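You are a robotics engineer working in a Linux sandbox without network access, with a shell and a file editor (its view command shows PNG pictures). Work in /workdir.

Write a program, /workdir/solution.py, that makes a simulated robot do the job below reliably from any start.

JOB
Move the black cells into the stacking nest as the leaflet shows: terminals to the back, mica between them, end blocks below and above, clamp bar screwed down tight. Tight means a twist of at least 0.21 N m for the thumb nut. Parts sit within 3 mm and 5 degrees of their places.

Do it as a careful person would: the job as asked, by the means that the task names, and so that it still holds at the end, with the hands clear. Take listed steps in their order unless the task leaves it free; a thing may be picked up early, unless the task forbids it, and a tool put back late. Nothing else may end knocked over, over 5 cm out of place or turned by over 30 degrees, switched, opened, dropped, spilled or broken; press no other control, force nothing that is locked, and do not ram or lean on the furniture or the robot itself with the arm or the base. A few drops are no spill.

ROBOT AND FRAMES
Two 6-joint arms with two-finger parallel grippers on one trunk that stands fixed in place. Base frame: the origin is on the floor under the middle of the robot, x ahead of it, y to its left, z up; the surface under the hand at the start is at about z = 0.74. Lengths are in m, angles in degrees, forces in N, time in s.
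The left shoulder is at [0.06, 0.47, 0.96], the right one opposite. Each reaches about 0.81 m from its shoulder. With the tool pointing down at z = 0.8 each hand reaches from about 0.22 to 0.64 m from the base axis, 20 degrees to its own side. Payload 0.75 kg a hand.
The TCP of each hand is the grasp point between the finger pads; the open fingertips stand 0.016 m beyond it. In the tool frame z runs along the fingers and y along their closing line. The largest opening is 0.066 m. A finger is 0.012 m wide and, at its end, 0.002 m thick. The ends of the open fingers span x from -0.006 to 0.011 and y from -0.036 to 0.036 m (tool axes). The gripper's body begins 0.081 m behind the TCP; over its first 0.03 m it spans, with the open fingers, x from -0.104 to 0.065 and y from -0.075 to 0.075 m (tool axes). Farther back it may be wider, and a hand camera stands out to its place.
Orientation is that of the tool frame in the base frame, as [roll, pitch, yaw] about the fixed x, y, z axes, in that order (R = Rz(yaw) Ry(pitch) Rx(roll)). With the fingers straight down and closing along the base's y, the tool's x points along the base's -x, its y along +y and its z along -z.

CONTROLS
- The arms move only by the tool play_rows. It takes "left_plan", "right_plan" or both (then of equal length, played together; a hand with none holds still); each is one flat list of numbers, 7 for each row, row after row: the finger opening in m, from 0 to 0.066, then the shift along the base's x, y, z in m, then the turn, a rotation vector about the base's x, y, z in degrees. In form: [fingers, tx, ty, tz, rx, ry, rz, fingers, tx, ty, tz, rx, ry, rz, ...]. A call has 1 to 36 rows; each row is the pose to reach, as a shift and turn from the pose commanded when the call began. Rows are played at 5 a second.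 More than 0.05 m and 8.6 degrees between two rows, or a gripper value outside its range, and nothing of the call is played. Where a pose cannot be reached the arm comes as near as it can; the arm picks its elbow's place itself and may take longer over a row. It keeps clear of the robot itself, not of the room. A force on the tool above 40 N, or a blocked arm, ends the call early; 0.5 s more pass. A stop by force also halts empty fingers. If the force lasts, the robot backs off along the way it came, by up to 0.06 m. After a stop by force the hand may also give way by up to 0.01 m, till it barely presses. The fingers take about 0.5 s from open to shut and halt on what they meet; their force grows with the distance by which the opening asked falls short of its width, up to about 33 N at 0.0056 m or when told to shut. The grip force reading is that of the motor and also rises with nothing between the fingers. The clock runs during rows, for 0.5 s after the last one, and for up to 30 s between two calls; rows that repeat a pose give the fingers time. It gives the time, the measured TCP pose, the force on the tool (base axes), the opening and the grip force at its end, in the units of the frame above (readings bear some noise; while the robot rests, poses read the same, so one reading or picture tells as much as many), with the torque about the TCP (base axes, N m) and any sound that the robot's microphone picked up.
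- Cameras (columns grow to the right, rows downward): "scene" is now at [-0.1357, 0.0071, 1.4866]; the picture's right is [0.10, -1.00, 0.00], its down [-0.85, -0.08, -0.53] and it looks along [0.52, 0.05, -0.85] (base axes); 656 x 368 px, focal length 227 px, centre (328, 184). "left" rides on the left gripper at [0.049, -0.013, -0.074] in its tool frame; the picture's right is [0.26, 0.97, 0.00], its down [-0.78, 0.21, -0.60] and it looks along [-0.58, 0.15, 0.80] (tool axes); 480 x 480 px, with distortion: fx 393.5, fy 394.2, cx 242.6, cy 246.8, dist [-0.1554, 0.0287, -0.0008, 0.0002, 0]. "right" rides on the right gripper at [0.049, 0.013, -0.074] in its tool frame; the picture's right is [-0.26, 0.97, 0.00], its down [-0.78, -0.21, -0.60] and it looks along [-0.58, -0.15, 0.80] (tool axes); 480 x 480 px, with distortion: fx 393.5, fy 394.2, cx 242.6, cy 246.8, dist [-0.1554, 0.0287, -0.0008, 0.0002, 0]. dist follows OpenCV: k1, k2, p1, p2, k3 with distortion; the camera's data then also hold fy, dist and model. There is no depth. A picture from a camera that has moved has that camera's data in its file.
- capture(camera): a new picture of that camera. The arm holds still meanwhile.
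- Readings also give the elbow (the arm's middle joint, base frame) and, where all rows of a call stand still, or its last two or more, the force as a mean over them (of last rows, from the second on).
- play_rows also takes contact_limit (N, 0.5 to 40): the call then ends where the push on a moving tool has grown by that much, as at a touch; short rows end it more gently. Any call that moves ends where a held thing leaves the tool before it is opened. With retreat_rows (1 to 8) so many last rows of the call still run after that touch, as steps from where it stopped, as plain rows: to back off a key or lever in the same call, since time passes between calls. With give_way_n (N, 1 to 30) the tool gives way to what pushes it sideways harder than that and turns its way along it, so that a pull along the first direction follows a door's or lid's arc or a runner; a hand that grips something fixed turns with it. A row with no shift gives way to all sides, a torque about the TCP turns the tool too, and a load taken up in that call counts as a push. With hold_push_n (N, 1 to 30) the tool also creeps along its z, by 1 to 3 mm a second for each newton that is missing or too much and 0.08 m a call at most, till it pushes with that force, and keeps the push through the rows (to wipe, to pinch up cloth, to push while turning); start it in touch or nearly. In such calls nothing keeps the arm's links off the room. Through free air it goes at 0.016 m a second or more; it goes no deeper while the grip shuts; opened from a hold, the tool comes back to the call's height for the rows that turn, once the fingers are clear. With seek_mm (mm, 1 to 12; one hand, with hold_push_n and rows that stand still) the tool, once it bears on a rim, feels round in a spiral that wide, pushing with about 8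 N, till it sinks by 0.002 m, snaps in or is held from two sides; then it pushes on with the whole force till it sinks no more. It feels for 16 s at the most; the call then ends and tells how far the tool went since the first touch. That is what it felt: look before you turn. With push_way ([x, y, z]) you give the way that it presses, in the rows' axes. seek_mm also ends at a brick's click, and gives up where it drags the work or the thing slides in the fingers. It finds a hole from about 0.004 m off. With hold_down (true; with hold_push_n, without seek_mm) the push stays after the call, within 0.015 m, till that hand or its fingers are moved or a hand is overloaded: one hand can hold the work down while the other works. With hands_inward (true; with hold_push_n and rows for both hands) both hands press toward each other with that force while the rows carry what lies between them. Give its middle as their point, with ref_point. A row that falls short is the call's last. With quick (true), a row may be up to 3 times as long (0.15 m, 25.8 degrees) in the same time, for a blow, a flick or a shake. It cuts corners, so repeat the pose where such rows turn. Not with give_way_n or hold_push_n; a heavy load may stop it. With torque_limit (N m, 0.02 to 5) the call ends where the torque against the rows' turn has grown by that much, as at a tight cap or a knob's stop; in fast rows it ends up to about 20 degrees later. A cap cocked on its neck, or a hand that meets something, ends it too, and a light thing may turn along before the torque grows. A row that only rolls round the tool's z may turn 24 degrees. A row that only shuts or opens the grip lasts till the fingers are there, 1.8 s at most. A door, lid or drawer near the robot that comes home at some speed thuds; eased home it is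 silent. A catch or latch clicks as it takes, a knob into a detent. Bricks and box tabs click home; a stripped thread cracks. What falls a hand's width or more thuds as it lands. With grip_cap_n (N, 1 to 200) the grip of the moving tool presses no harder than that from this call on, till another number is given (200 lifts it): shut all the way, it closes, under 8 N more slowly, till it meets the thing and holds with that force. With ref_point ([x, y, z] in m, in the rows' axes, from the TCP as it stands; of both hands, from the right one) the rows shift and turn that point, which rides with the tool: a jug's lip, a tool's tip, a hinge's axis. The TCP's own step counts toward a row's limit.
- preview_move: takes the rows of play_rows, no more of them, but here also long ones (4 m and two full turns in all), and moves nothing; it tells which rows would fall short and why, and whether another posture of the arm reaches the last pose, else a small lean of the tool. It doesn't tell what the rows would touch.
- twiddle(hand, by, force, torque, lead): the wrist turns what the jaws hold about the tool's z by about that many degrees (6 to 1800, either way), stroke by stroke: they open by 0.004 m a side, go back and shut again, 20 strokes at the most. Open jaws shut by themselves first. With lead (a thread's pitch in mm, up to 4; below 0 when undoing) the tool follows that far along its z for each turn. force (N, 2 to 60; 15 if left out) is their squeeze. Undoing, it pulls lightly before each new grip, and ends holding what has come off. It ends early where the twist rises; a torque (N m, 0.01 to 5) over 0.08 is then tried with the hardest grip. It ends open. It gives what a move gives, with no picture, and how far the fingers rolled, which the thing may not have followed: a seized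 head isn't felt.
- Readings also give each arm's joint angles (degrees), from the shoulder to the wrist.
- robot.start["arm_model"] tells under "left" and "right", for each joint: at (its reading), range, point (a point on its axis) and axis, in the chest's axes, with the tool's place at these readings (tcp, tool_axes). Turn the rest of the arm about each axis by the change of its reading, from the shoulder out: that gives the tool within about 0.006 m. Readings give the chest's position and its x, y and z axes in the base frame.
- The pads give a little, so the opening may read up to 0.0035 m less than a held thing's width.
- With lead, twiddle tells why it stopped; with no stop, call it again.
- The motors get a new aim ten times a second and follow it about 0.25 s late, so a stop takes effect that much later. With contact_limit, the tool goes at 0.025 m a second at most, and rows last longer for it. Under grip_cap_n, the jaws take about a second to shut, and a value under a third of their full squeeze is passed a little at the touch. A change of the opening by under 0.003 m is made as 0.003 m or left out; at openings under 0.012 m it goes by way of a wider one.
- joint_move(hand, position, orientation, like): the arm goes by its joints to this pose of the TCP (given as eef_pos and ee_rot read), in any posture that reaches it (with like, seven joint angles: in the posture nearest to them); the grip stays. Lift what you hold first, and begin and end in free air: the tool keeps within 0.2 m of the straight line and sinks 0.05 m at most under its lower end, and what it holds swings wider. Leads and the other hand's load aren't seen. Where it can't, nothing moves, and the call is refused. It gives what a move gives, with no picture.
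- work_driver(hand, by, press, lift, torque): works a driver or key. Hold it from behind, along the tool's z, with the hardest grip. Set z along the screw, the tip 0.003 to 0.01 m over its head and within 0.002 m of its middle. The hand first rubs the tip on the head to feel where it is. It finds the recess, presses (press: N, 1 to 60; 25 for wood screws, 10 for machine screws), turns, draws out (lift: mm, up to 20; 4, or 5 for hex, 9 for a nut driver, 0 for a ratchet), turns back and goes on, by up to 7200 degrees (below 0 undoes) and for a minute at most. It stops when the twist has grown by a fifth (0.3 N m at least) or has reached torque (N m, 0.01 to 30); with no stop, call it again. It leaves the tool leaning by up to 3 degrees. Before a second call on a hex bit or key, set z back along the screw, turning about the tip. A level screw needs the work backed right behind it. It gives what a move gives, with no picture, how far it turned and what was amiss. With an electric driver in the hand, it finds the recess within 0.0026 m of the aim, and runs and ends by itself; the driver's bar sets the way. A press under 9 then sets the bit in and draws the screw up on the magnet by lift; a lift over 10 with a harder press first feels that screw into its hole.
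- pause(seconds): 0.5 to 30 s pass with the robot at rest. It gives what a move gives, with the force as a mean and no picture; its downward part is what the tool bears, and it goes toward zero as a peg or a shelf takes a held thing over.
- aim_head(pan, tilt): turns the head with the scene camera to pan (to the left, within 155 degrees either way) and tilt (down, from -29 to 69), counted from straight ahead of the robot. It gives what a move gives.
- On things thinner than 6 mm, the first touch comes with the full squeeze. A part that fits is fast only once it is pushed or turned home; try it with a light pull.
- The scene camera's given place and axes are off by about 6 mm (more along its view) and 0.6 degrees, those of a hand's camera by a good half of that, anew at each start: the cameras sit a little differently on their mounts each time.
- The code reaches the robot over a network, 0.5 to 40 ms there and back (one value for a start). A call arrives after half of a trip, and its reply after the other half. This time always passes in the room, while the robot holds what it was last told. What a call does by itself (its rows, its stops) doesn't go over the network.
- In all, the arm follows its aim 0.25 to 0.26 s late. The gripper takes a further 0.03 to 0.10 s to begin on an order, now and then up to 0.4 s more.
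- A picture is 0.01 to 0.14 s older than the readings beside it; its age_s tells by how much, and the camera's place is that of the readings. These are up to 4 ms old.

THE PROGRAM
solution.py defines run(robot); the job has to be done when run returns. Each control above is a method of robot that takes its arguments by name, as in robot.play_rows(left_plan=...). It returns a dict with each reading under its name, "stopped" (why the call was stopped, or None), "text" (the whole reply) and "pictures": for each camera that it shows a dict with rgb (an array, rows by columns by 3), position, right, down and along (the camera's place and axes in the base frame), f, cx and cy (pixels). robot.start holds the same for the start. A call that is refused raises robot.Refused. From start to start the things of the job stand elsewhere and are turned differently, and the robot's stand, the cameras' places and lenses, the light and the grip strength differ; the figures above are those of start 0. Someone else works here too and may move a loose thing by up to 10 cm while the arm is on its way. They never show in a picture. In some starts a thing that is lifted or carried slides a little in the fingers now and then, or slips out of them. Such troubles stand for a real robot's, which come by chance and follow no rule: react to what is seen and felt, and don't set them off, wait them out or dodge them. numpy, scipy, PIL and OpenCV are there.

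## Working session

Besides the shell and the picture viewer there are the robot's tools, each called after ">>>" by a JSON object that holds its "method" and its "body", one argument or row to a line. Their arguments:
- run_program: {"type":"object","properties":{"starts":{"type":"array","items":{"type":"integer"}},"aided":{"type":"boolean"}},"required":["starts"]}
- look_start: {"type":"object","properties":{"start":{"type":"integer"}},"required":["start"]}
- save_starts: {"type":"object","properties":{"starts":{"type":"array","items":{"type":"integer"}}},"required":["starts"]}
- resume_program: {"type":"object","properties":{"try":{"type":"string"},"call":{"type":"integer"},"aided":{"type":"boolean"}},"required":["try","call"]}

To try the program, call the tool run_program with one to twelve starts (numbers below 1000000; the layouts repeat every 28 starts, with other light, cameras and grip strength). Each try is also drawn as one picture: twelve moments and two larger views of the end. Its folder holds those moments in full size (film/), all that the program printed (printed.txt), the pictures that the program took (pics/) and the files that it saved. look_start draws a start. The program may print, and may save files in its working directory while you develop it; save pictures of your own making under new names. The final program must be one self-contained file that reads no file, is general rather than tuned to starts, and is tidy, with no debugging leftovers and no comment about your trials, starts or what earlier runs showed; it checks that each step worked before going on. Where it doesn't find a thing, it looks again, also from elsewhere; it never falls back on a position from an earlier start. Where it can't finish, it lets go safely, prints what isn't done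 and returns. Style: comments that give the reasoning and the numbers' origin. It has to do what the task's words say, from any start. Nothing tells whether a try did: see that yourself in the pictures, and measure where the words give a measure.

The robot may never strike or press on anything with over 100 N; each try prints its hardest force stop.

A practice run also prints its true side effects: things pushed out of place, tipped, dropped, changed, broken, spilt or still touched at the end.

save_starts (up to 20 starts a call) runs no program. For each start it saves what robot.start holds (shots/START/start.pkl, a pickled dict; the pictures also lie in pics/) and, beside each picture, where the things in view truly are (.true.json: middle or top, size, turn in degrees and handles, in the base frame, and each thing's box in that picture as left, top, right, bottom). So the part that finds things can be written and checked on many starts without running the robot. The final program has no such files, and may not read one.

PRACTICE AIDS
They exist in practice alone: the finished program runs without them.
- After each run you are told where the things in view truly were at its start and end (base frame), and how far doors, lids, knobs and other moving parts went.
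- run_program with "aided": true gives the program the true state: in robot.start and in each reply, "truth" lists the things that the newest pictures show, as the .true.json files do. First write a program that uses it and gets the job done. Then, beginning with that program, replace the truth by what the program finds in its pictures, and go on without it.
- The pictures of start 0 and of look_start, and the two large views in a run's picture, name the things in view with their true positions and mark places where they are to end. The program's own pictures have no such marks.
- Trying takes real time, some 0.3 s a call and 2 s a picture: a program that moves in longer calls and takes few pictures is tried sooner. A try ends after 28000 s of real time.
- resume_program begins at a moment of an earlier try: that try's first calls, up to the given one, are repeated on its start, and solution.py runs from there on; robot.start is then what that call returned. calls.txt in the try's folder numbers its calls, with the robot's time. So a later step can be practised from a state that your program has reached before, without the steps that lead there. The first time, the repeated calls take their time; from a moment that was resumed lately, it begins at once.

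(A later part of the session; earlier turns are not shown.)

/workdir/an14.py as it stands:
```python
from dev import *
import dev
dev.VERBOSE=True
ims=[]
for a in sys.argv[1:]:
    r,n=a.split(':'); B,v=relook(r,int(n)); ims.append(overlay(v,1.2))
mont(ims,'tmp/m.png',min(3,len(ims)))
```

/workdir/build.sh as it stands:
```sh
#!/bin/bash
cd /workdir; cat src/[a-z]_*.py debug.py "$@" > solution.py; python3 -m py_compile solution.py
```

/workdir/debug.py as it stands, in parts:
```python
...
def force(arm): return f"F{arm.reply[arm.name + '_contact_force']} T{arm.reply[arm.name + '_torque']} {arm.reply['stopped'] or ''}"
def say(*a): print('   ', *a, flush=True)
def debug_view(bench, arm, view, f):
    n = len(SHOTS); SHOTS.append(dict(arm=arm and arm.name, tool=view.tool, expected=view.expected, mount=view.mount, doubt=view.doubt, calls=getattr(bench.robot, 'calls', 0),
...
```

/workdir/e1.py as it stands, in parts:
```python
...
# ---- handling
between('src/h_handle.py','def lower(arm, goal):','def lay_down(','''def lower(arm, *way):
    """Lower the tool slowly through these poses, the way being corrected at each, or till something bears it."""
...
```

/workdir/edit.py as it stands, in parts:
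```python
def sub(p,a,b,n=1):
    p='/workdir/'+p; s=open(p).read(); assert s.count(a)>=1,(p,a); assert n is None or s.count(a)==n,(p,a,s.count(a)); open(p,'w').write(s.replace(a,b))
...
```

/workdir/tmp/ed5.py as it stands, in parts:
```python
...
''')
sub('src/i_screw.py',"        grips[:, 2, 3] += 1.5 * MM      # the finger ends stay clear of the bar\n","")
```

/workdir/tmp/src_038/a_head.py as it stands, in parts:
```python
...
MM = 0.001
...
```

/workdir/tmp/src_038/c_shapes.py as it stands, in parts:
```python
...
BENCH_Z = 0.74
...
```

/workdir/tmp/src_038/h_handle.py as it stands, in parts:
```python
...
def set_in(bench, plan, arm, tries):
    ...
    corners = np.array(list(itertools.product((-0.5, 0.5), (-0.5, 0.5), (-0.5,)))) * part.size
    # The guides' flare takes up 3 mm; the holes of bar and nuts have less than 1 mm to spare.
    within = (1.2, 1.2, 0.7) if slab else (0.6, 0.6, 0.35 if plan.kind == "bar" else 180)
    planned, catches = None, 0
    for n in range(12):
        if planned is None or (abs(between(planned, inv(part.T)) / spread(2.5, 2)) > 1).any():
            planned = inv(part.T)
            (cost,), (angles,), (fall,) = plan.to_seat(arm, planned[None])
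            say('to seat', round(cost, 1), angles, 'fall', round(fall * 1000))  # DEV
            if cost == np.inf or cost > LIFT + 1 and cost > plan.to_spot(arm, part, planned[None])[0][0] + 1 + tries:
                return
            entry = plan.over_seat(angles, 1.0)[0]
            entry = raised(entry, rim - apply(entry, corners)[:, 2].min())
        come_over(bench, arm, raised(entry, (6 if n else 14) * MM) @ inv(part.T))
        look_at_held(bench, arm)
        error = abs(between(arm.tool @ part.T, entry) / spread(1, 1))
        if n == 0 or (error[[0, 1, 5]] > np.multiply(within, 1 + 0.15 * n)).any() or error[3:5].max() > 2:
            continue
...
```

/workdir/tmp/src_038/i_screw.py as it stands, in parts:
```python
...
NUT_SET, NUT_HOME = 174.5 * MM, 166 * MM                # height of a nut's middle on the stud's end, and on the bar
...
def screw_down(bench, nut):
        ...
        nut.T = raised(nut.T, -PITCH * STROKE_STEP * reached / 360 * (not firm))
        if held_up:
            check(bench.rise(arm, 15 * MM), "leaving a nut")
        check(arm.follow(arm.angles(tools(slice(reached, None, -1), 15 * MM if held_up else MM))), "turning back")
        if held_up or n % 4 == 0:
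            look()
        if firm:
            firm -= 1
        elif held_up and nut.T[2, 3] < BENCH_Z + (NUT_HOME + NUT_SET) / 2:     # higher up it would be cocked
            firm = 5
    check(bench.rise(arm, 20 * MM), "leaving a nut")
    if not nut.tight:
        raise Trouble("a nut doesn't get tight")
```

```bash
cd /workdir && sed -n '/look111 /,/look137 /p' runs/038_start74/printed.txt | grep -v "head " | cut -c1-170; python3 an14.py 038_start74:113 038_start74:114 038_start74:116 038_start74:118 038_start74:120 038_start74:127 > /dev/null
```

```text
  look111 c373 left fix 353/381 d=[ 0.1 -0.4 -0.2 -0.   0.  -0.1] | 205/244 d=[ 0.7 -1.1 -1.3 -0.6  0.2 -0.2]
    rests [0.7, -1.1, 124.7, -0.6, 0.2, -0.2] 0.82
CHECKPOINT 12 call 374 t=792.1,756.9 cpu=227
  look112 c377 right fix 128/157 d=[ 0.4  0.4  1.4  0.1 -0.1  0.1] | 205/208 d=[-2.   1.3 -0.8  0.  -0.2 -0.6]
    take block right lean-40.0 tilt-0.0 yaw-20.2 x-0.0 al-0.0 d-4.0 off [ 1.2  0.3 31.1  0.7  2.4  5.8]
  look113 c381 right fix 101/130 d=[ 0.1  0.2  0.1  0.   0.  -0. ] | 206/217 d=[ 0.1 -0.1 -0.2  0.1  0.1 -0. ]
    take block right lean-40.0 tilt0.0 yaw-20.2 x-0.0 al0.0 d-4.0 off [ 0.1  0.9 19.1  0.   0.1  0.3]
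    at grip [ 0.6 -0.2  1.2  0.2 -0.5 -0. ] touch False F[1.8, 1.7, 0.9] T[-0.05, 0.04, 0.1] 
    opening 0.0539 32.7
  look114 c385 right fix 74/95 d=[-0.1 -0.1 -0.3 -0.   0.1  0. ] | 175/222 d=[-0.6 -2.5  1.1  5.5  2.2 -6.2]
    held lean-38.0 tilt-0.3 yaw-8.3 x2.3 al-1.8 d-2.1 at [139.5, -207.9, 41.0, 1.5, -0.3, 6.1] 0.0539
    to seat 0.0 [0. 0. 0. 0. 0.] fall 1
  look115 c387 right fix 177/200 d=[ 0.  -0.1 -0.9  0.   0.1 -0. ] | 158/168 d=[ 0.4  0.2 -0.3  0.1 -0.2 -0. ]
    held lean-38.2 tilt-0.4 yaw-8.3 x2.1 al-1.9 d-2.5 at [-2.0, -0.1, 166.5, -0.9, 0.2, 0.3] 0.0539
  look116 c391 right fix 216/228 d=[ 0.2  0.1 -0.   0.  -0.1  0.1] | 126/133 d=[ 0.1  0.  -0.2 -0.  -0.1  0.1]
    held lean-38.3 tilt-0.4 yaw-8.3 x2.0 al-1.9 d-2.7 at [0.6, -0.6, 162.5, -0.5, 0.0, -0.3] 0.0539
      lower [ 1.7  0.1  4.2  0.2  0.2 -0. ] F[-4.2, -6.1, 2.2] T[-0.03, -0.05, 0.09] 
      lower [0.9 0.2 2.4 0.4 0.2 0.2] F[-2.9, -3.8, 4.9] T[-0.13, -0.04, 0.09] 
  look117 c394 right fix 232/248 d=[-0.3  0.   0.2 -0.  -0.   0. ] | 125/131 d=[-0.  -0.   0.  -0.   0.1  0. ]
    held lean-35.1 tilt-0.4 yaw-6.9 x1.9 al7.2 d-3.2 at [0.3, -8.7, 146.7, 3.5, -0.2, -1.2] 0.0536
    entered 6 13 [ 0.2 -8.7  2.5  3.5 -0.3 -1.2]
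    caught
    to seat 0.0 [0. 0. 0. 0. 0.] fall 1
  look118 c399 right fix 208/226 d=[ 0.2  0.2 -0.3  0.1  0.  -0. ] | 143/156 d=[ 2.5 -0.3  1.9 -0.3  0.8  0.9]
    held lean-34.2 tilt-0.7 yaw-6.0 x1.7 al4.0 d-3.1 at [-0.0, 4.7, 161.5, 0.8, -0.1, -1.0] 0.0532
    to seat 0.0 [0. 0. 0. 0. 0.] fall 1
  look119 c403 right fix 215/241 d=[ 0.2 -0.  -0.3 -0.  -0.   0. ] | 140/165 d=[ 0.  0. -0. -0.  0.  0.]
    held lean-34.2 tilt-0.7 yaw-5.9 x1.7 al4.0 d-3.1 at [0.8, -1.8, 163.9, -0.1, -0.0, 0.1] 0.0532
  look120 c407 right fix 219/243 d=[-0.1  0.1 -0.1  0.   0.  -0. ] | 156/170 d=[ 0.3  0.1 -0.1 -0.   0.6  0.3]
    held lean-33.2 tilt-0.9 yaw-5.7 x1.7 al-0.2 d-3.3 at [-0.9, 4.2, 161.5, 0.8, 0.2, -0.5] 0.0532
    to seat 0.0 [0. 0. 0. 0. 0.] fall 1
  look121 c411 right fix 242/254 d=[-0.2 -0.1  0.3 -0.   0.   0. ] | 148/178 d=[ 0. -0. -0. -0.  0.  0.]
    held lean-33.2 tilt-0.9 yaw-5.7 x1.7 al-0.2 d-3.3 at [0.1, -1.0, 163.6, -0.4, 0.2, 0.0] 0.0532
      lower [ 1.2 -0.5  3.7 -0.3 -0.4  0.4] F[-1.3, -2.8, 6.0] T[-0.12, -0.04, 0.1] 
      lower [ 1.2 -0.4  3.3 -0.2 -0.7  0.6] F[-2.5, -4.3, 6.9] T[-0.1, -0.13, 0.11] 
      lower [ 1.1 -0.4  3.3 -0.2 -0.7  0.6] F[-2.5, -4.6, 6.7] T[-0.09, -0.08, 0.1] 
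  look122 c415 right fix 266/289 d=[-0.2 -0.4  0.4 -0.1 -0.   0. ] | 133/142 d=[-2.3 -1.2 -2.3  2.1  5.4 -2.5]
    held lean-27.8 tilt-0.5 yaw-3.2 x1.4 al2.5 d-4.2 at [0.9, -3.4, 148.3, 5.1, -1.4, -1.8] 0.0525
    entered 1 12 [ 0.8 -3.4  3.8  5.1 -1.5 -1.7]
    caught
    to seat 1.0 [0. 8. 0. 0. 0.] fall 11
  look123 c420 right fix 283/318 d=[ 0.1  0.4 -0.2  0.  -0.1 -0. ] | 141/149 d=[-0.   0.   0.1  0.  -0.3 -0.1]
    held lean-28.1 tilt-0.5 yaw-3.3 x1.3 al2.5 d-4.1 at [-0.2, 2.2, 172.4, 7.7, -0.1, 0.1] 0.0525
      lower [ 0.2  2.6  3.7  0.5  0.3 -0.2] F[0.8, 0.2, 5.7] T[-0.15, -0.05, -0.09] 
      lower [-0.5  1.3  3.8  0.4 -0.2  0.2] F[5.5, 6.2, -0.8] T[0.06, -0.02, -0.06] 
      lower [-0.7  1.2  2.9  0.3 -0.4  0.3] F[1.0, 2.3, 4.9] T[0.02, -0.04, -0.02] 
  look124 c424 right fix 258/293 d=[-0.1 -0.2  0.  -0.   0.   0. ] | 131/161 d=[ 0.   0.  -0.  -0.1 -0.1  0.2]
    held lean-28.2 tilt-0.5 yaw-3.0 x1.3 al2.5 d-4.2 at [-0.9, 2.6, 152.6, 8.0, -0.4, 0.0] 0.0525
    entered -6 -3 [-0.9  1.5  2.9  0.2 -0.4  0. ]
    caught
  look125 c428 right fix 280/309 d=[ 0.1  0.3 -0.5 -0.  -0.1  0. ] | 138/148 d=[-0.  -0.   0.   0.  -0.1 -0.1]
    held lean-28.3 tilt-0.5 yaw-3.1 x1.3 al2.5 d-4.1 at [0.1, 1.9, 173.0, 8.0, -0.3, 0.3] 0.0525
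      lower [ 0.5  1.   2.6  0.3  0.4 -0.3] F[-0.7, -2.7, 6.9] T[-0.16, -0.08, -0.07] 
      lower [-0.1  0.7  3.3  0.2 -0.2 -0.3] F[7.9, 6.7, 0.0] T[0.02, 0.02, 0.01] 
      lower [ 0.   0.8  2.5  0.1 -0.4 -0.1] F[-5.9, -5.2, 5.0] T[0.13, -0.25, -0.2] 
  look126 c432 right fix 257/287 d=[-0.   0.2  0.4  0.1  0.   0. ] | 121/144 d=[-0.  -0.   0.  -0.   0.1  0.1]
    held lean-28.4 tilt-0.5 yaw-2.6 x1.3 al8.6 d-4.3 at [-0.2, -3.8, 151.7, 7.9, -0.3, -0.7] 0.0525
    entered -5 -3 [-0.2 -4.9  2.   0.1 -0.3 -0.7]
    caught
    lay block [-140.0, -195.0, 16.0, -0.0, 0.0, 0.0] [1.4]
  look127 c435 right fix 71/90 d=[-0.4 -0.6 -0.4 -0.1  0.   0. ] | 163/203 d=[-0.2 -0.2  0.4 -0.1  0.1  0.1]
    held lean-28.3 tilt-0.4 yaw-2.5 x1.4 al8.6 d-3.9 at [-138.0, -195.8, 46.2, 0.0, 0.1, -0.4] 0.0525
      lower [ 2.   1.3  5.4  0.5 -0.6 -0.1] F[-3.2, -3.5, 11.7] T[-0.01, -0.17, 0.04] 
      lower [ 2.5  1.9  5.2  0.5 -0.9  0.2] F[-2.1, -3.5, 11.8] T[-0.01, -0.16, 0.01] 
      lower [ 2.5  1.8  5.3  0.4 -0.8  0.2] F[-0.6, -0.4, 9.1] T[-0.11, -0.39, -0.09] 
    laid [-137.4, -193.1, 21.3, 0.4, -0.8, 0.2] F[-0.6, -0.4, 9.1] T[-0.11, -0.39, -0.09] 
  look128 c441 right fix 130/158 d=[ 1.  -0.1 -0.4 -0.  -0.1  0.1] | 133/150 d=[ 1.   0.  -0.6 -0.2 -0.   0.1]
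    rests [-135.9, -183.3, 13.9, -1.0, -0.5, 1.7] 0.86
  look129 c446 left fix 35/40 d=[-0.6 -0.3  1.4  0.1  0.  -0.1] | 176/180 d=[ 0.1  0.8  0.1 -5.5 -0.2 -0.1]
    take block left lean-27.0 tilt0.0 yaw180.0 x-0.0 al-0.0 d-4.0 off [ 2.   1.6 34.1  1.5  0.   0. ]
  look130 c448 left fix 29/33 d=[ 0.   0.4 -0.4  0.1 -0.  -0.1] | 180/194 d=[ 0.   0.1 -0.1  0.1 -0.1 -0. ]
    take block left lean-27.0 tilt0.0 yaw180.0 x-0.0 al-0.0 d-4.0 off [ 0.6  0.7 21.8  0.2  0.2  0. ]
    at grip [ 0.7  1.  -0.2 -0.   0.1  0.3] touch False F[0.0, 1.6, 1.4] T[0.12, 0.04, -0.02] 
    opening 0.0514 33.4
  look131 c452 left fix 4/4 d=[-0.1 -0.3  0.  -0.1  0.   0. ] | 213/234 d=[ 1.9 -0.  -0.1 -0.1 -0.2 -0. ]
    held lean-27.4 tilt0.1 yaw-179.9 x-0.0 al1.6 d-5.7 at [-135.9, -182.4, 44.1, 1.6, 0.1, 1.8] 0.0514
    to seat 0.1 [0. 0. 0. 0. 0.] fall 3
  look132 c454 left fix 165/199 d=[ 0.5  0.7 -1.   0.   0.   0.2] | 122/188 d=[ 0.1 -0.   0.  -0.  -0.  -0. ]
    held lean-27.4 tilt0.2 yaw-179.9 x-0.0 al1.7 d-5.8 at [2.4, 2.7, 168.2, 0.3, 0.0, 0.4] 0.0514
  look133 c456 left fix 170/208 d=[ 0.2  0.2  0.  -0.   0.  -0. ] | 124/186 d=[ 0.1 -0.   0.  -0.  -0.  -0. ]
    held lean-27.4 tilt0.2 yaw-179.9 x-0.0 al1.8 d-5.8 at [0.8, -0.3, 162.2, 0.2, 0.2, 0.1] 0.0514
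      lower [ 0.8  0.6  0.4 -0.  -0.1  0.1] F[-0.3, 0.3, -1.0] T[0.1, 0.08, -0.04] 
  look134 c458 left fix 226/259 d=[ 0.2 -0.4 -0.  -0.   0.  -0.1] | 111/187 d=[ 0.1  0.1 -1.   0.1  0.9  0.1]
    held lean-26.5 tilt0.1 yaw-179.9 x0.1 al1.6 d-6.6 at [0.7, -0.3, 143.2, -0.9, -0.1, -0.1] 0.0514
    entered 13 15 [ 0.7 -0.3  1.1 -0.9 -0.1 -0.1]
    release [0.7, -0.3, 143.2, -0.9, -0.1, -0.1] F[-0.3, 0.3, -1.0] T[0.1, 0.08, -0.04]  room [9.2] [ -37.7   50.1   57.6  -25.1   55.4 -116.8]
  look135 c461 left fix 306/387 d=[-0.  -0.  -0.4 -0.  -0.  -0. ] | 121/151 d=[ 0.9 -0.3 -1.6 -0.6  1.2  0.4]
    rests [0.9, -0.3, 137.4, -0.6, 1.2, 0.4] 0.78
CHECKPOINT 13 call 462 t=940.5,902.8 cpu=269
  look136 c464 left fix 131/182 d=[-0.7  1.8 -1.   0.2  0.2  0.2] | 187/203 d=[ 0.3  0.7 -1.7  0.3 -1.   0.3]
    take bar left lean-36.0 tilt0.0 yaw180.0 x0.0 al48.0 d-1.2 off [ 1.2  0.9 31.7  0.1  1.2  0.4]
  look137 c467 left fix 135/176 d=[-0.3 -0.3  0.4 -0.1  0.  -0.1] | 271/294 d=[-0.6  0.1 -0.9 -0.   2.2 -0.1]
```

View /workdir/tmp/m.png

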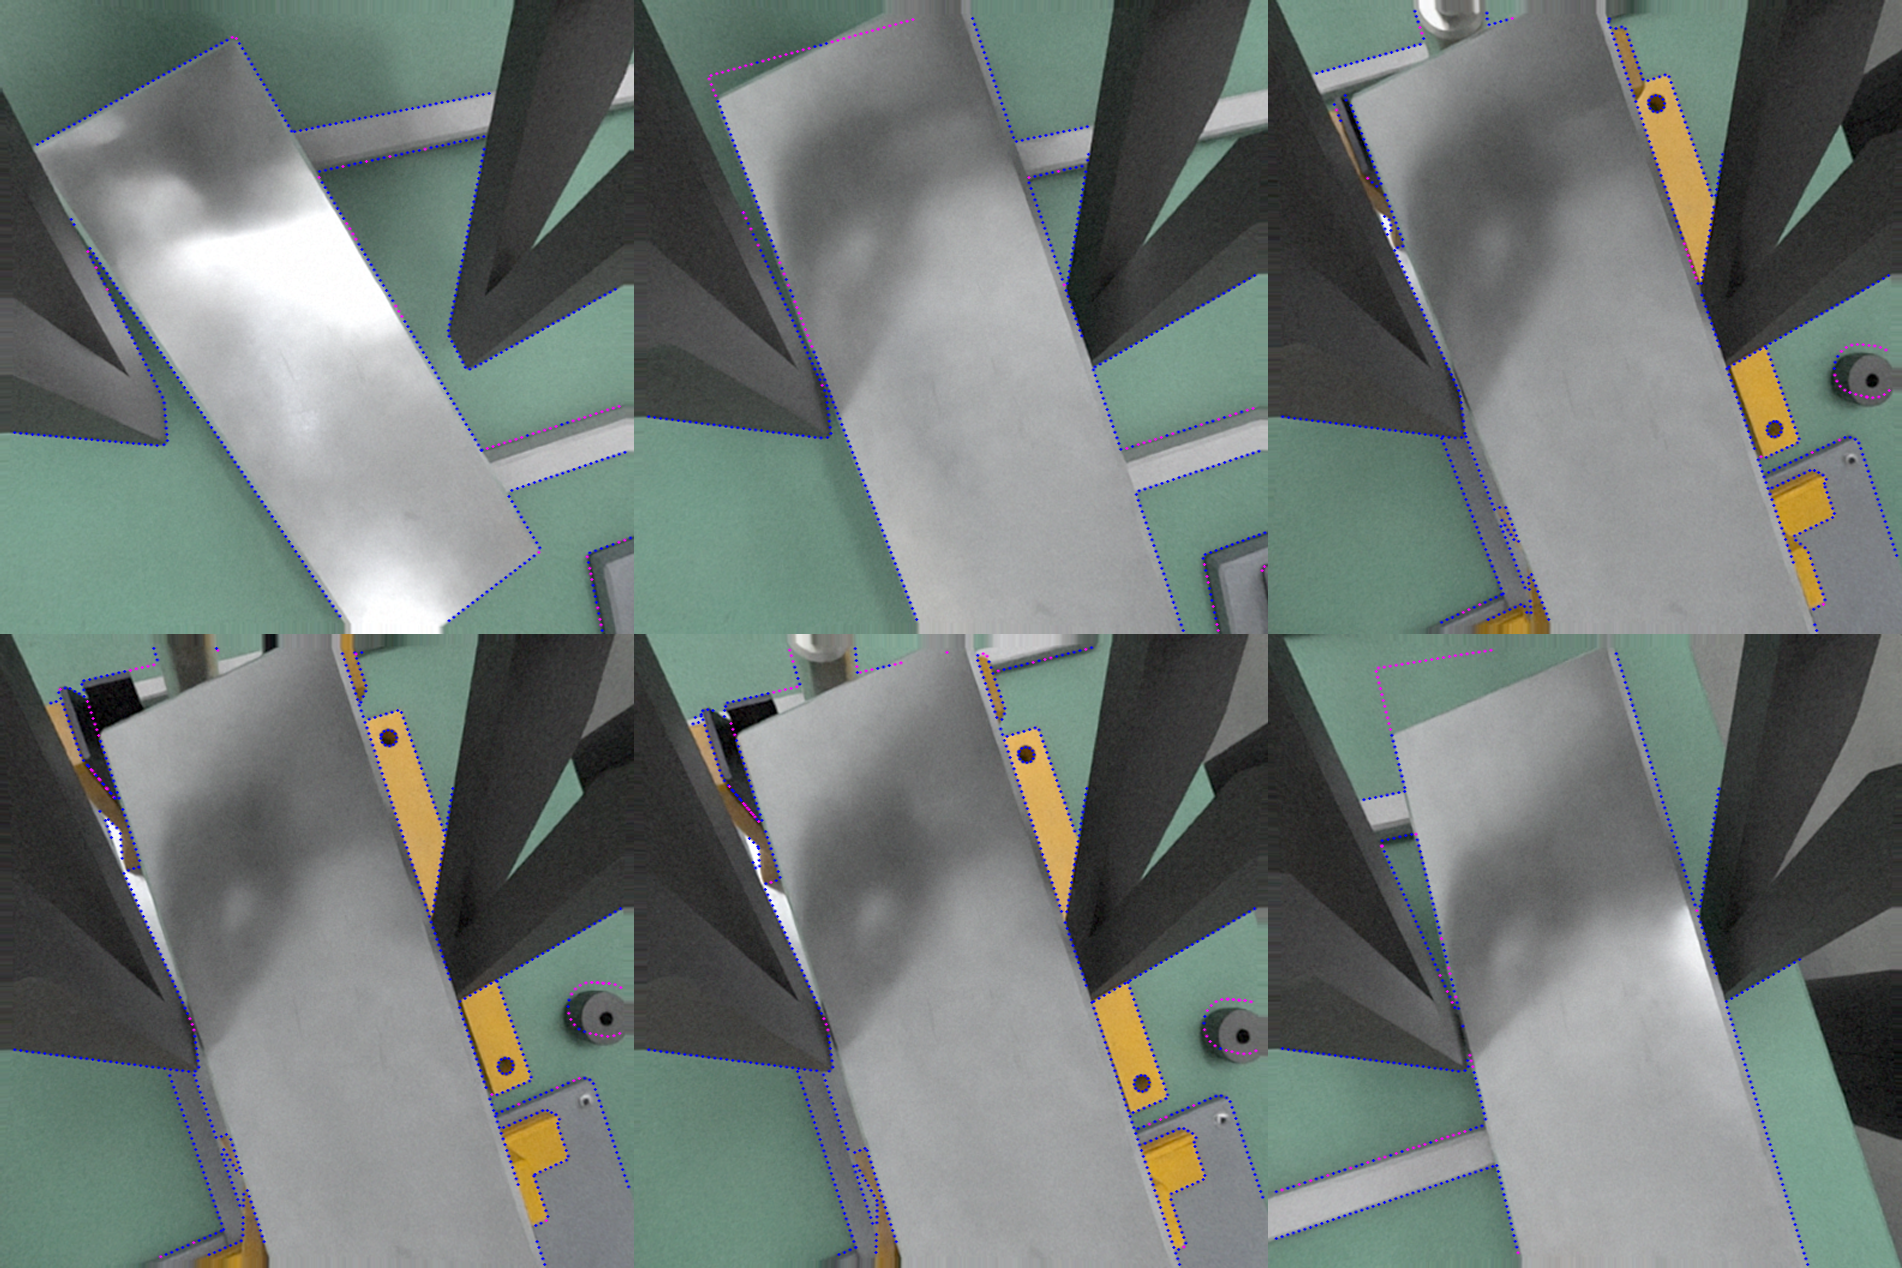

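```bash
cd /workdir && cat > an17.py <<'E'
import glob,re,sys,collections
rows=[]
for d in sorted(sum((glob.glob(f'runs/{r}_*') for r in sys.argv[1:]),[])):
    cur=None
    for l in open(d+'/printed.txt'):
        s=l.split()
        if not s: continue
        if s[0]=='take': take=s[1:8]
        elif s[0]=='opening': cur=dict(run=d[5:],take=take,op=[],caught=0,end='?'); rows.append(cur)
        elif cur and s[0]=='held': cur['op'].append(float(s[-1])*1000)
        elif cur and s[0]=='caught': cur['caught']+=1
        elif cur and s[0] in('release','laid','Trouble:') and cur['end']=='?': cur['end']=s[0]
W=dict(block=52,cell=52,mica=52,bar=24,nut=30)
H=collections.defaultdict(list)
for r in rows:
    if r['op']: H[r['take'][0],round((r['op'][0]-W[r['take'][0]])*2)/2].append(r)
for k in sorted(H): print(k,len(H[k]),'with catches',sum(r['caught']>0 for r in H[k]),'catches',sum(r['caught'] for r in H[k]),collections.Counter(r['end'] for r in H[k]).most_common())
for r in rows:
    if r['op'] and r['take'][0]in('block','mica','bar') and (r['op'][0]>W[r['take'][0]]+0.2 or r['caught']): print(r['run'],' '.join(r['take']),r['op'][0],r['op'][-1],r['caught'],r['end'])
E
python3 an17.py 030 037 038
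```

```text
('bar', -0.5) 50 with catches 28 catches 101 [('release', 25), ('laid', 24), ('Trouble:', 1)]
('block', -0.5) 66 with catches 2 catches 2 [('release', 48), ('laid', 17), ('Trouble:', 1)]
('block', 0.0) 3 with catches 0 catches 0 [('release', 3)]
('block', 0.5) 2 with catches 0 catches 0 [('release', 2)]
('block', 1.0) 1 with catches 1 catches 1 [('release', 1)]
('block', 2.0) 1 with catches 1 catches 4 [('laid', 1)]
('cell', -10.0) 1 with catches 0 catches 0 [('Trouble:', 1)]
('cell', -0.5) 73 with catches 0 catches 0 [('release', 59), ('laid', 14)]
('cell', 0.0) 52 with catches 1 catches 1 [('release', 51), ('Trouble:', 1)]
('cell', 0.5) 13 with catches 0 catches 0 [('release', 12), ('laid', 1)]
('cell', 1.5) 1 with catches 0 catches 0 [('release', 1)]
('cell', 3.0) 1 with catches 0 catches 0 [('release', 1)]
('cell', 3.5) 32 with catches 0 catches 0 [('release', 31), ('laid', 1)]
('cell', 4.0) 1 with catches 0 catches 0 [('release', 1)]
('mica', -1.5) 1 with catches 0 catches 0 [('laid', 1)]
('mica', -1.0) 195 with catches 2 catches 3 [('release', 130), ('laid', 63), ('Trouble:', 2)]
('mica', -0.5) 1 with catches 1 catches 1 [('laid', 1)]
('nut', -2.0) 15 with catches 2 catches 3 [('release', 14), ('laid', 1)]
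('nut', -1.5) 32 with catches 5 catches 6 [('release', 25), ('laid', 7)]
('nut', -1.0) 16 with catches 5 catches 9 [('release', 10), ('laid', 6)]
030_start59 block right lean-40.0 tilt-5.0 yaw-27.0 x-0.0 al-15.0 52.3 52.1 0 release
030_start59 bar left lean18.0 tilt0.0 yaw180.0 x-0.0 al-6.0 23.400000000000002 23.400000000000002 4 laid
030_start62 bar left lean-6.0 tilt0.0 yaw180.0 x-0.0 al0.0 23.599999999999998 23.599999999999998 1 release
030_start69 bar left lean-3.0 tilt0.0 yaw180.0 x0.0 al0.0 23.400000000000002 23.400000000000002 4 laid
030_start70 mica right lean30.0 tilt0.0 yaw180.0 x-0.0 al48.0 51.3 50.8 1 laid
030_start70 mica right lean30.0 tilt0.0 yaw180.0 x0.0 al48.0 50.8 51.1 1 laid
030_start70 bar left lean-39.0 tilt-0.0 yaw180.0 x0.0 al24.0 23.5 23.5 1 release
030_start73 mica right lean33.0 tilt0.0 yaw0.0 x0.0 al-48.0 51.0 50.8 2 laid
030_start73 bar left lean-36.0 tilt0.0 yaw180.0 x-0.0 al24.0 23.5 23.5 1 release
030_start79 bar right lean-0.0 tilt0.0 yaw0.0 x-0.0 al0.0 23.5 23.5 4 laid
037_start58 bar left lean21.0 tilt0.0 yaw0.0 x-0.0 al-0.0 23.400000000000002 23.400000000000002 4 laid
037_start58 bar left lean-18.0 tilt0.0 yaw0.0 x0.0 al0.0 23.400000000000002 23.400000000000002 4 laid
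037_start58 bar left lean-18.0 tilt0.0 yaw0.0 x0.0 al0.0 23.400000000000002 23.400000000000002 4 laid
037_start58 bar left lean-18.0 tilt0.0 yaw0.0 x0.0 al0.0 23.400000000000002 23.400000000000002 4 laid
037_start58 bar left lean-18.0 tilt0.0 yaw0.0 x0.0 al0.0 23.400000000000002 23.400000000000002 4 laid
037_start58 bar left lean-18.0 tilt0.0 yaw0.0 x-0.0 al0.0 23.400000000000002 23.400000000000002 4 laid
037_start58 bar left lean-18.0 tilt0.0 yaw0.0 x-0.0 al-0.0 23.400000000000002 23.400000000000002 4 laid
037_start58 bar left lean-18.0 tilt0.0 yaw0.0 x0.0 al0.0 23.400000000000002 23.400000000000002 4 laid
037_start58 bar left lean-18.0 tilt0.0 yaw0.0 x0.0 al0.0 23.400000000000002 23.400000000000002 4 laid
037_start58 bar left lean-18.0 tilt0.0 yaw0.0 x0.0 al0.0 23.400000000000002 23.400000000000002 4 laid
037_start58 bar left lean-18.0 tilt0.0 yaw0.0 x0.0 al0.0 23.400000000000002 23.400000000000002 4 laid
037_start58 bar left lean-18.0 tilt0.0 yaw0.0 x0.0 al-0.0 23.400000000000002 23.400000000000002 4 laid
037_start58 bar left lean-18.0 tilt0.0 yaw0.0 x0.0 al-0.0 23.400000000000002 23.400000000000002 4 laid
037_start58 bar left lean-18.0 tilt0.0 yaw0.0 x0.0 al-0.0 23.400000000000002 23.400000000000002 4 laid
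037_start58 bar left lean-18.0 tilt0.0 yaw0.0 x-0.0 al0.0 23.400000000000002 23.400000000000002 4 laid
037_start58 bar left lean-18.0 tilt0.0 yaw0.0 x0.0 al0.0 23.400000000000002 23.400000000000002 4 laid
037_start58 bar left lean-18.0 tilt0.0 yaw0.0 x0.0 al-0.0 23.400000000000002 23.400000000000002 4 laid
037_start58 bar left lean-18.0 tilt0.0 yaw0.0 x0.0 al0.0 23.400000000000002 23.400000000000002 4 laid
037_start58 bar left lean-18.0 tilt0.0 yaw0.0 x0.0 al0.0 23.400000000000002 23.400000000000002 4 laid
037_start65 bar left lean-3.0 tilt0.0 yaw0.0 x-0.0 al-0.0 23.400000000000002 23.400000000000002 4 laid
037_start65 bar left lean-0.0 tilt0.0 yaw180.0 x-0.0 al0.0 23.400000000000002 23.400000000000002 4 laid
037_start75 bar left lean-0.0 tilt0.0 yaw0.0 x-0.0 al-0.0 23.5 23.5 2 release
037_start76 block right lean-40.0 tilt0.0 yaw-27.0 x-0.0 al15.0 53.1 52.1 1 release
037_start85 block right lean-40.0 tilt0.0 yaw-6.8 x-0.0 al-15.0 52.400000000000006 52.400000000000006 0 release
038_start74 block right lean-40.0 tilt0.0 yaw-20.2 x-0.0 al0.0 53.900000000000006 52.5 4 laid
038_start80 block right lean33.0 tilt0.0 yaw0.0 x-0.0 al-48.0 51.7 51.5 1 laid
038_start80 block left lean30.0 tilt0.0 yaw180.0 x-0.0 al48.0 51.5 51.5 1 Trouble:
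```

```bash
cd /workdir && python3 - <<'E'
from edit import *
sub('src/h_handle.py','''            say('to seat', round(cost, 1), angles, 'fall', round(fall * 1000))  # DEV
''','''            # Jaws that stay wider than the part (a cell's terminals aside) hold it by its corners, askew.
            cost += 4 * (part.kind != "cell" and arm.opening > part.size[0] + 0.6 * MM)
            say('to seat', round(cost, 1), angles, 'fall', round(fall * 1000))  # DEV
''')
sub('src/i_screw.py','''        elif held_up and nut.T[2, 3] < BENCH_Z + (NUT_HOME + NUT_SET) / 2:     # higher up it would be cocked
''','''        elif held_up and nut.T[2, 3] < BENCH_Z + NUT_HOME + 2.5 * MM:   # higher up it is cocked, or the hand is off its axis
''')
sub('debug.py','''def say(*a): print('   ', *a, flush=True)
''','''_print = print
def print(*a, **k):
    if os.getcwd() == '/workdir' or str(a[0]).startswith(('Trouble', 'Done', 'Not done')): _print(*[str(x)[:90] for x in a] if os.getcwd() != '/workdir' else a, **k)
    if os.getcwd() != '/workdir':
        with open('log.txt', 'a') as f: _print(*a, file=f)
def say(*a): print('   ', *a, flush=True)
''')
sub('debug.py','> 2600','> 3600')
sub('an17.py',"open(d+'/printed.txt')","open(d+'/log.txt' if glob.glob(d+'/log.txt') else d+'/printed.txt')")
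E
grep -n "printed" st1.py; grep -h "    nut \[" runs/038_*/printed.txt runs/037_*/printed.txt | awk -F, '{print $3}' | sort -n | awk '{printf "%.0f\n",$1}' | uniq -c | head -8; ./build.sh && cp -r src tmp/src_039
```

```text
2:for f in sorted(sum([glob.glob(f'/workdir/runs/{a}*/printed.txt') for a in sys.argv[1:]],[])):
     54 166
     57 167
     27 168
     19 169
     15 170
     25 171
     12 172
     16 173
```

```bash
cd /workdir && ls && cat build.sh && wc -l src/*.py solution.py && cat debug.py
```

```text
__pycache__
an10.py
an11.py
an12.py
an13.py
an14.py
an15.py
an16.py
an17.py
an24.py
an3.py
an4.py
an5.py
an6.py
an7.py
an8.py
an9.py
build.sh
debug.py
dev.py
e1.py
edit.py
ex10.py
ex11.py
ex12.py
ex2.py
ex20.py
ex21.py
ex22.py
ex23.py
ex24.py
ex25.py
ex3.py
ex30.py
ex31.py
ex32.py
ex33.py
ex34.py
ex4.py
ex5.py
ex6.py
ex7.py
ex8.py
ex9.py
ex_base.py
exlib.py
fingfit.py
geo.py
geofit.py
geofit2.py
geofit3.py
gripfit.py
kin.py
lf.py
lg.py
mont.py
pics
pl1.py
pl2.py
pl3.py
pl4.py
runs
shots
solution.py
src
st1.py
start0
stop6.py
sv1.py
sv2.py
sv3.py
sv4.py
t1.py
t2.py
t3.py
t4.py
t5.py
t6.py
t7.py
t8.py
tmp
zz.py
#!/bin/bash
cd /workdir; cat src/[a-z]_*.py debug.py "$@" > solution.py; python3 -m py_compile solution.py
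    79 src/a_head.py
   347 src/b_vision.py
    60 src/c_shapes.py
   148 src/d_reach.py
   167 src/e_arm.py
   220 src/f_bench.py
   202 src/g_find.py
   229 src/g_plan.py
   172 src/h_handle.py
    93 src/i_screw.py
   125 src/j_job.py
  1922 solution.py
  3764 total


# ---- development aids (not part of the final program) ----
import pickle, time, os
np.set_printoptions(linewidth=200, suppress=True, precision=1)
LOG, SHOTS, SLID, RESUME, VERBOSE = [], [], [], None, False
def STOP(B): return max(a.reply['t'] for a in B.arms) > 3600
KIND = {'black cell': 'cell', 'mica strip': 'mica', 'end block': 'block', 'clamp bar': 'bar', 'thumb nut': 'nut'}
def truthpose(t):
    T = pose(t['centre']) @ turn('z', t['yaw'] + 90)
    if t['name'] == 'black cell': T = T @ shift(x=-0.002)
    if t['name'] == 'mica strip': T[2, 3] += 0.0005
    return T
def overlay(v, sc=1.0, gamma=0.7):
    im = (255 * (np.clip(v.picture.rgb[:, :, ::-1], 0, 255) / 255) ** gamma).astype(np.uint8)
    im = cv2.resize(im, None, fx=sc, fy=sc, interpolation=cv2.INTER_CUBIC)
    m = v.outlines(step=5.0)
    if len(m['uv']):
        tg, sure = v.find_edges(m, 3); ok = (np.linalg.norm(tg - m['uv'], axis=1) < 1.5) & (sure > 0.15)
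        for p, o in zip((m['uv'] + .5) * sc - .5, ok): cv2.circle(im, (int(p[0] * 16), int(p[1] * 16)), 14, (255, 0, 0) if o else (255, 0, 255), -1, cv2.LINE_AA, 4)
    return np.ascontiguousarray(im[::-1, ::-1]) if v.picture.size[0] == v.picture.size[1] else im
def u(step): return step / spread(1, 1)
def rel(B, T): return u(between(np.eye(4), inv(B.T) @ T))[:3].tolist().__class__(np.r_[(inv(B.T) @ T)[:3, 3] * 1000, Rotation.from_matrix((inv(B.T) @ T)[:3, :3]).as_euler('xyz', degrees=True)].round(1).tolist())
def describe(T, tool):
    G = inv(T) @ tool; a = Rotation.from_matrix(G[:3, :3] @ np.array([[0, 1, 0], [1, 0, 0], [0, 0, -1.]])).as_euler('xyz', degrees=True); tip = apply(G, TIP) * 1000
    return f'lean{-a[0]:.1f} tilt{a[1]:.1f} yaw{a[2]:.1f} x{tip[0]:.1f} al{tip[1]:.1f} d{tip[2]:.1f}'
def force(arm): return f"F{arm.reply[arm.name + '_contact_force']} T{arm.reply[arm.name + '_torque']} {arm.reply['stopped'] or ''}"
_print = print
def print(*a, **k):
    if os.getcwd() == '/workdir' or str(a[0]).startswith(('Trouble', 'Done', 'Not done')): _print(*[str(x)[:90] for x in a] if os.getcwd() != '/workdir' else a, **k)
    if os.getcwd() != '/workdir':
        with open('log.txt', 'a') as f: _print(*a, file=f)
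def say(*a): print('   ', *a, flush=True)
def debug_view(bench, arm, view, f):
    n = len(SHOTS); SHOTS.append(dict(arm=arm and arm.name, tool=view.tool, expected=view.expected, mount=view.mount, doubt=view.doubt, calls=getattr(bench.robot, 'calls', 0),
                                      things=[(t.T, t.expected, t.sd, t.rides, t.seen, t.matched) for t in view.things]))
    fx = view.things[-1]
    print(f"  look{n} c{getattr(bench.robot, 'calls', 0)} {arm.name if arm else 'scene'} fix {fx.matched}/{fx.seen} d={u(between(view.expected, view.tool))}", *([f"| {f.matched}/{f.seen} d={u(between(f.expected, f.T))}"] if f else []))
    if os.getcwd() == '/workdir': return
    im = overlay(view); cv2.putText(im, str(n), (5, 25), 0, 0.8, (0, 0, 255), 2)
    cv2.imwrite(f'v{n:03d}.jpg', im, [cv2.IMWRITE_JPEG_QUALITY, 85])
def dump():
    pickle.dump((LOG, SHOTS, BEFORE), open('log.pkl', 'wb'))
class Counting:
    def __init__(s, robot): s.robot, s.calls, s.start, s.Refused = robot, 0, robot.start, robot.Refused; s.truth = []
    def __getattr__(s, name):
        if name.startswith('__'): raise AttributeError(name)
        def call(**kw):
            s.calls += 1; r = getattr(s.robot, name)(**kw); s.last = r
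            if name == 'capture' and 'truth' in r:
                TT = r['truth']; TT = TT['things'] if isinstance(TT, dict) else TT
                s.truth = [t for t in s.truth if t['centre'] not in [o['centre'] for o in TT]] + TT
            if 'sound' in r or 'heard' in r: print('  SOUND', r.get('sound'), r.get('heard'))
            return r
        return call
def state(B):
    strip = lambda o: {k: v for k, v in vars(o).items() if k not in ('robot', 'reply', 'held')}
    return pickle.dumps(dict(T=B.T, back=(B.backdrop.T, B.backdrop.half), calls=B.robot.calls, arms=[strip(a) for a in B.arms], held=[B.parts.index(a.held) if a.held else None for a in B.arms], parts=[vars(p) for p in B.parts]))
BEFORE = []
def debug_before(B, arm, focus, unsure, calibrate): BEFORE.append((len(SHOTS), state(B), B.arms.index(arm), focus and B.parts.index(focus), unsure, calibrate))
def checkpoint(B, tag):
    c = B.robot.calls
    open(f'ck{c}.pkl', 'wb').write(state(B)); dump()
    print(f'CHECKPOINT {tag} call {c} t={B.arms[0].reply.get("t")},{B.arms[1].reply.get("t")} cpu={time.process_time():.0f}', flush=True)
def restore(robot, path):
    d = pickle.loads(open(path, 'rb').read() if isinstance(path, str) else path); B = Bench.__new__(Bench); B.robot = robot; B.T = d['T']; B.backdrop = Boxes(*d['back']); robot.calls = d['calls']; robot.last = robot.start
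    B.parts, B.arms = [], []
    for v in d['parts']: p = Part.__new__(Part); vars(p).update(v); B.parts.append(p)
    for v, h in zip(d['arms'], d['held']):
        a = Arm.__new__(Arm); vars(a).update(v); a.robot = robot; a.held = None if h is None else B.parts[h]; B.arms.append(a)
        if a.name + '_eef_pos' in robot.start: a.note(robot.start)
    return B
def setup(robot):
    B = Bench(robot); TT = robot.start['truth']; TT = TT['things'] if isinstance(TT, dict) else TT
    c = np.array([t['centre'] for t in TT if t['name'] == 'black cell']).mean(0)
    B.T = shift(round(c[0] + 0.007, 2), round(c[1] - 0.2935, 2), 0.74)
    B.parts = [Part(KIND[t['name']], truthpose(t), ROUGHLY) for t in TT]
    for p, t in zip(B.parts, TT):
        if t['tilt'] > 1: p.T = B.resting(p, p.T)
    return B
```

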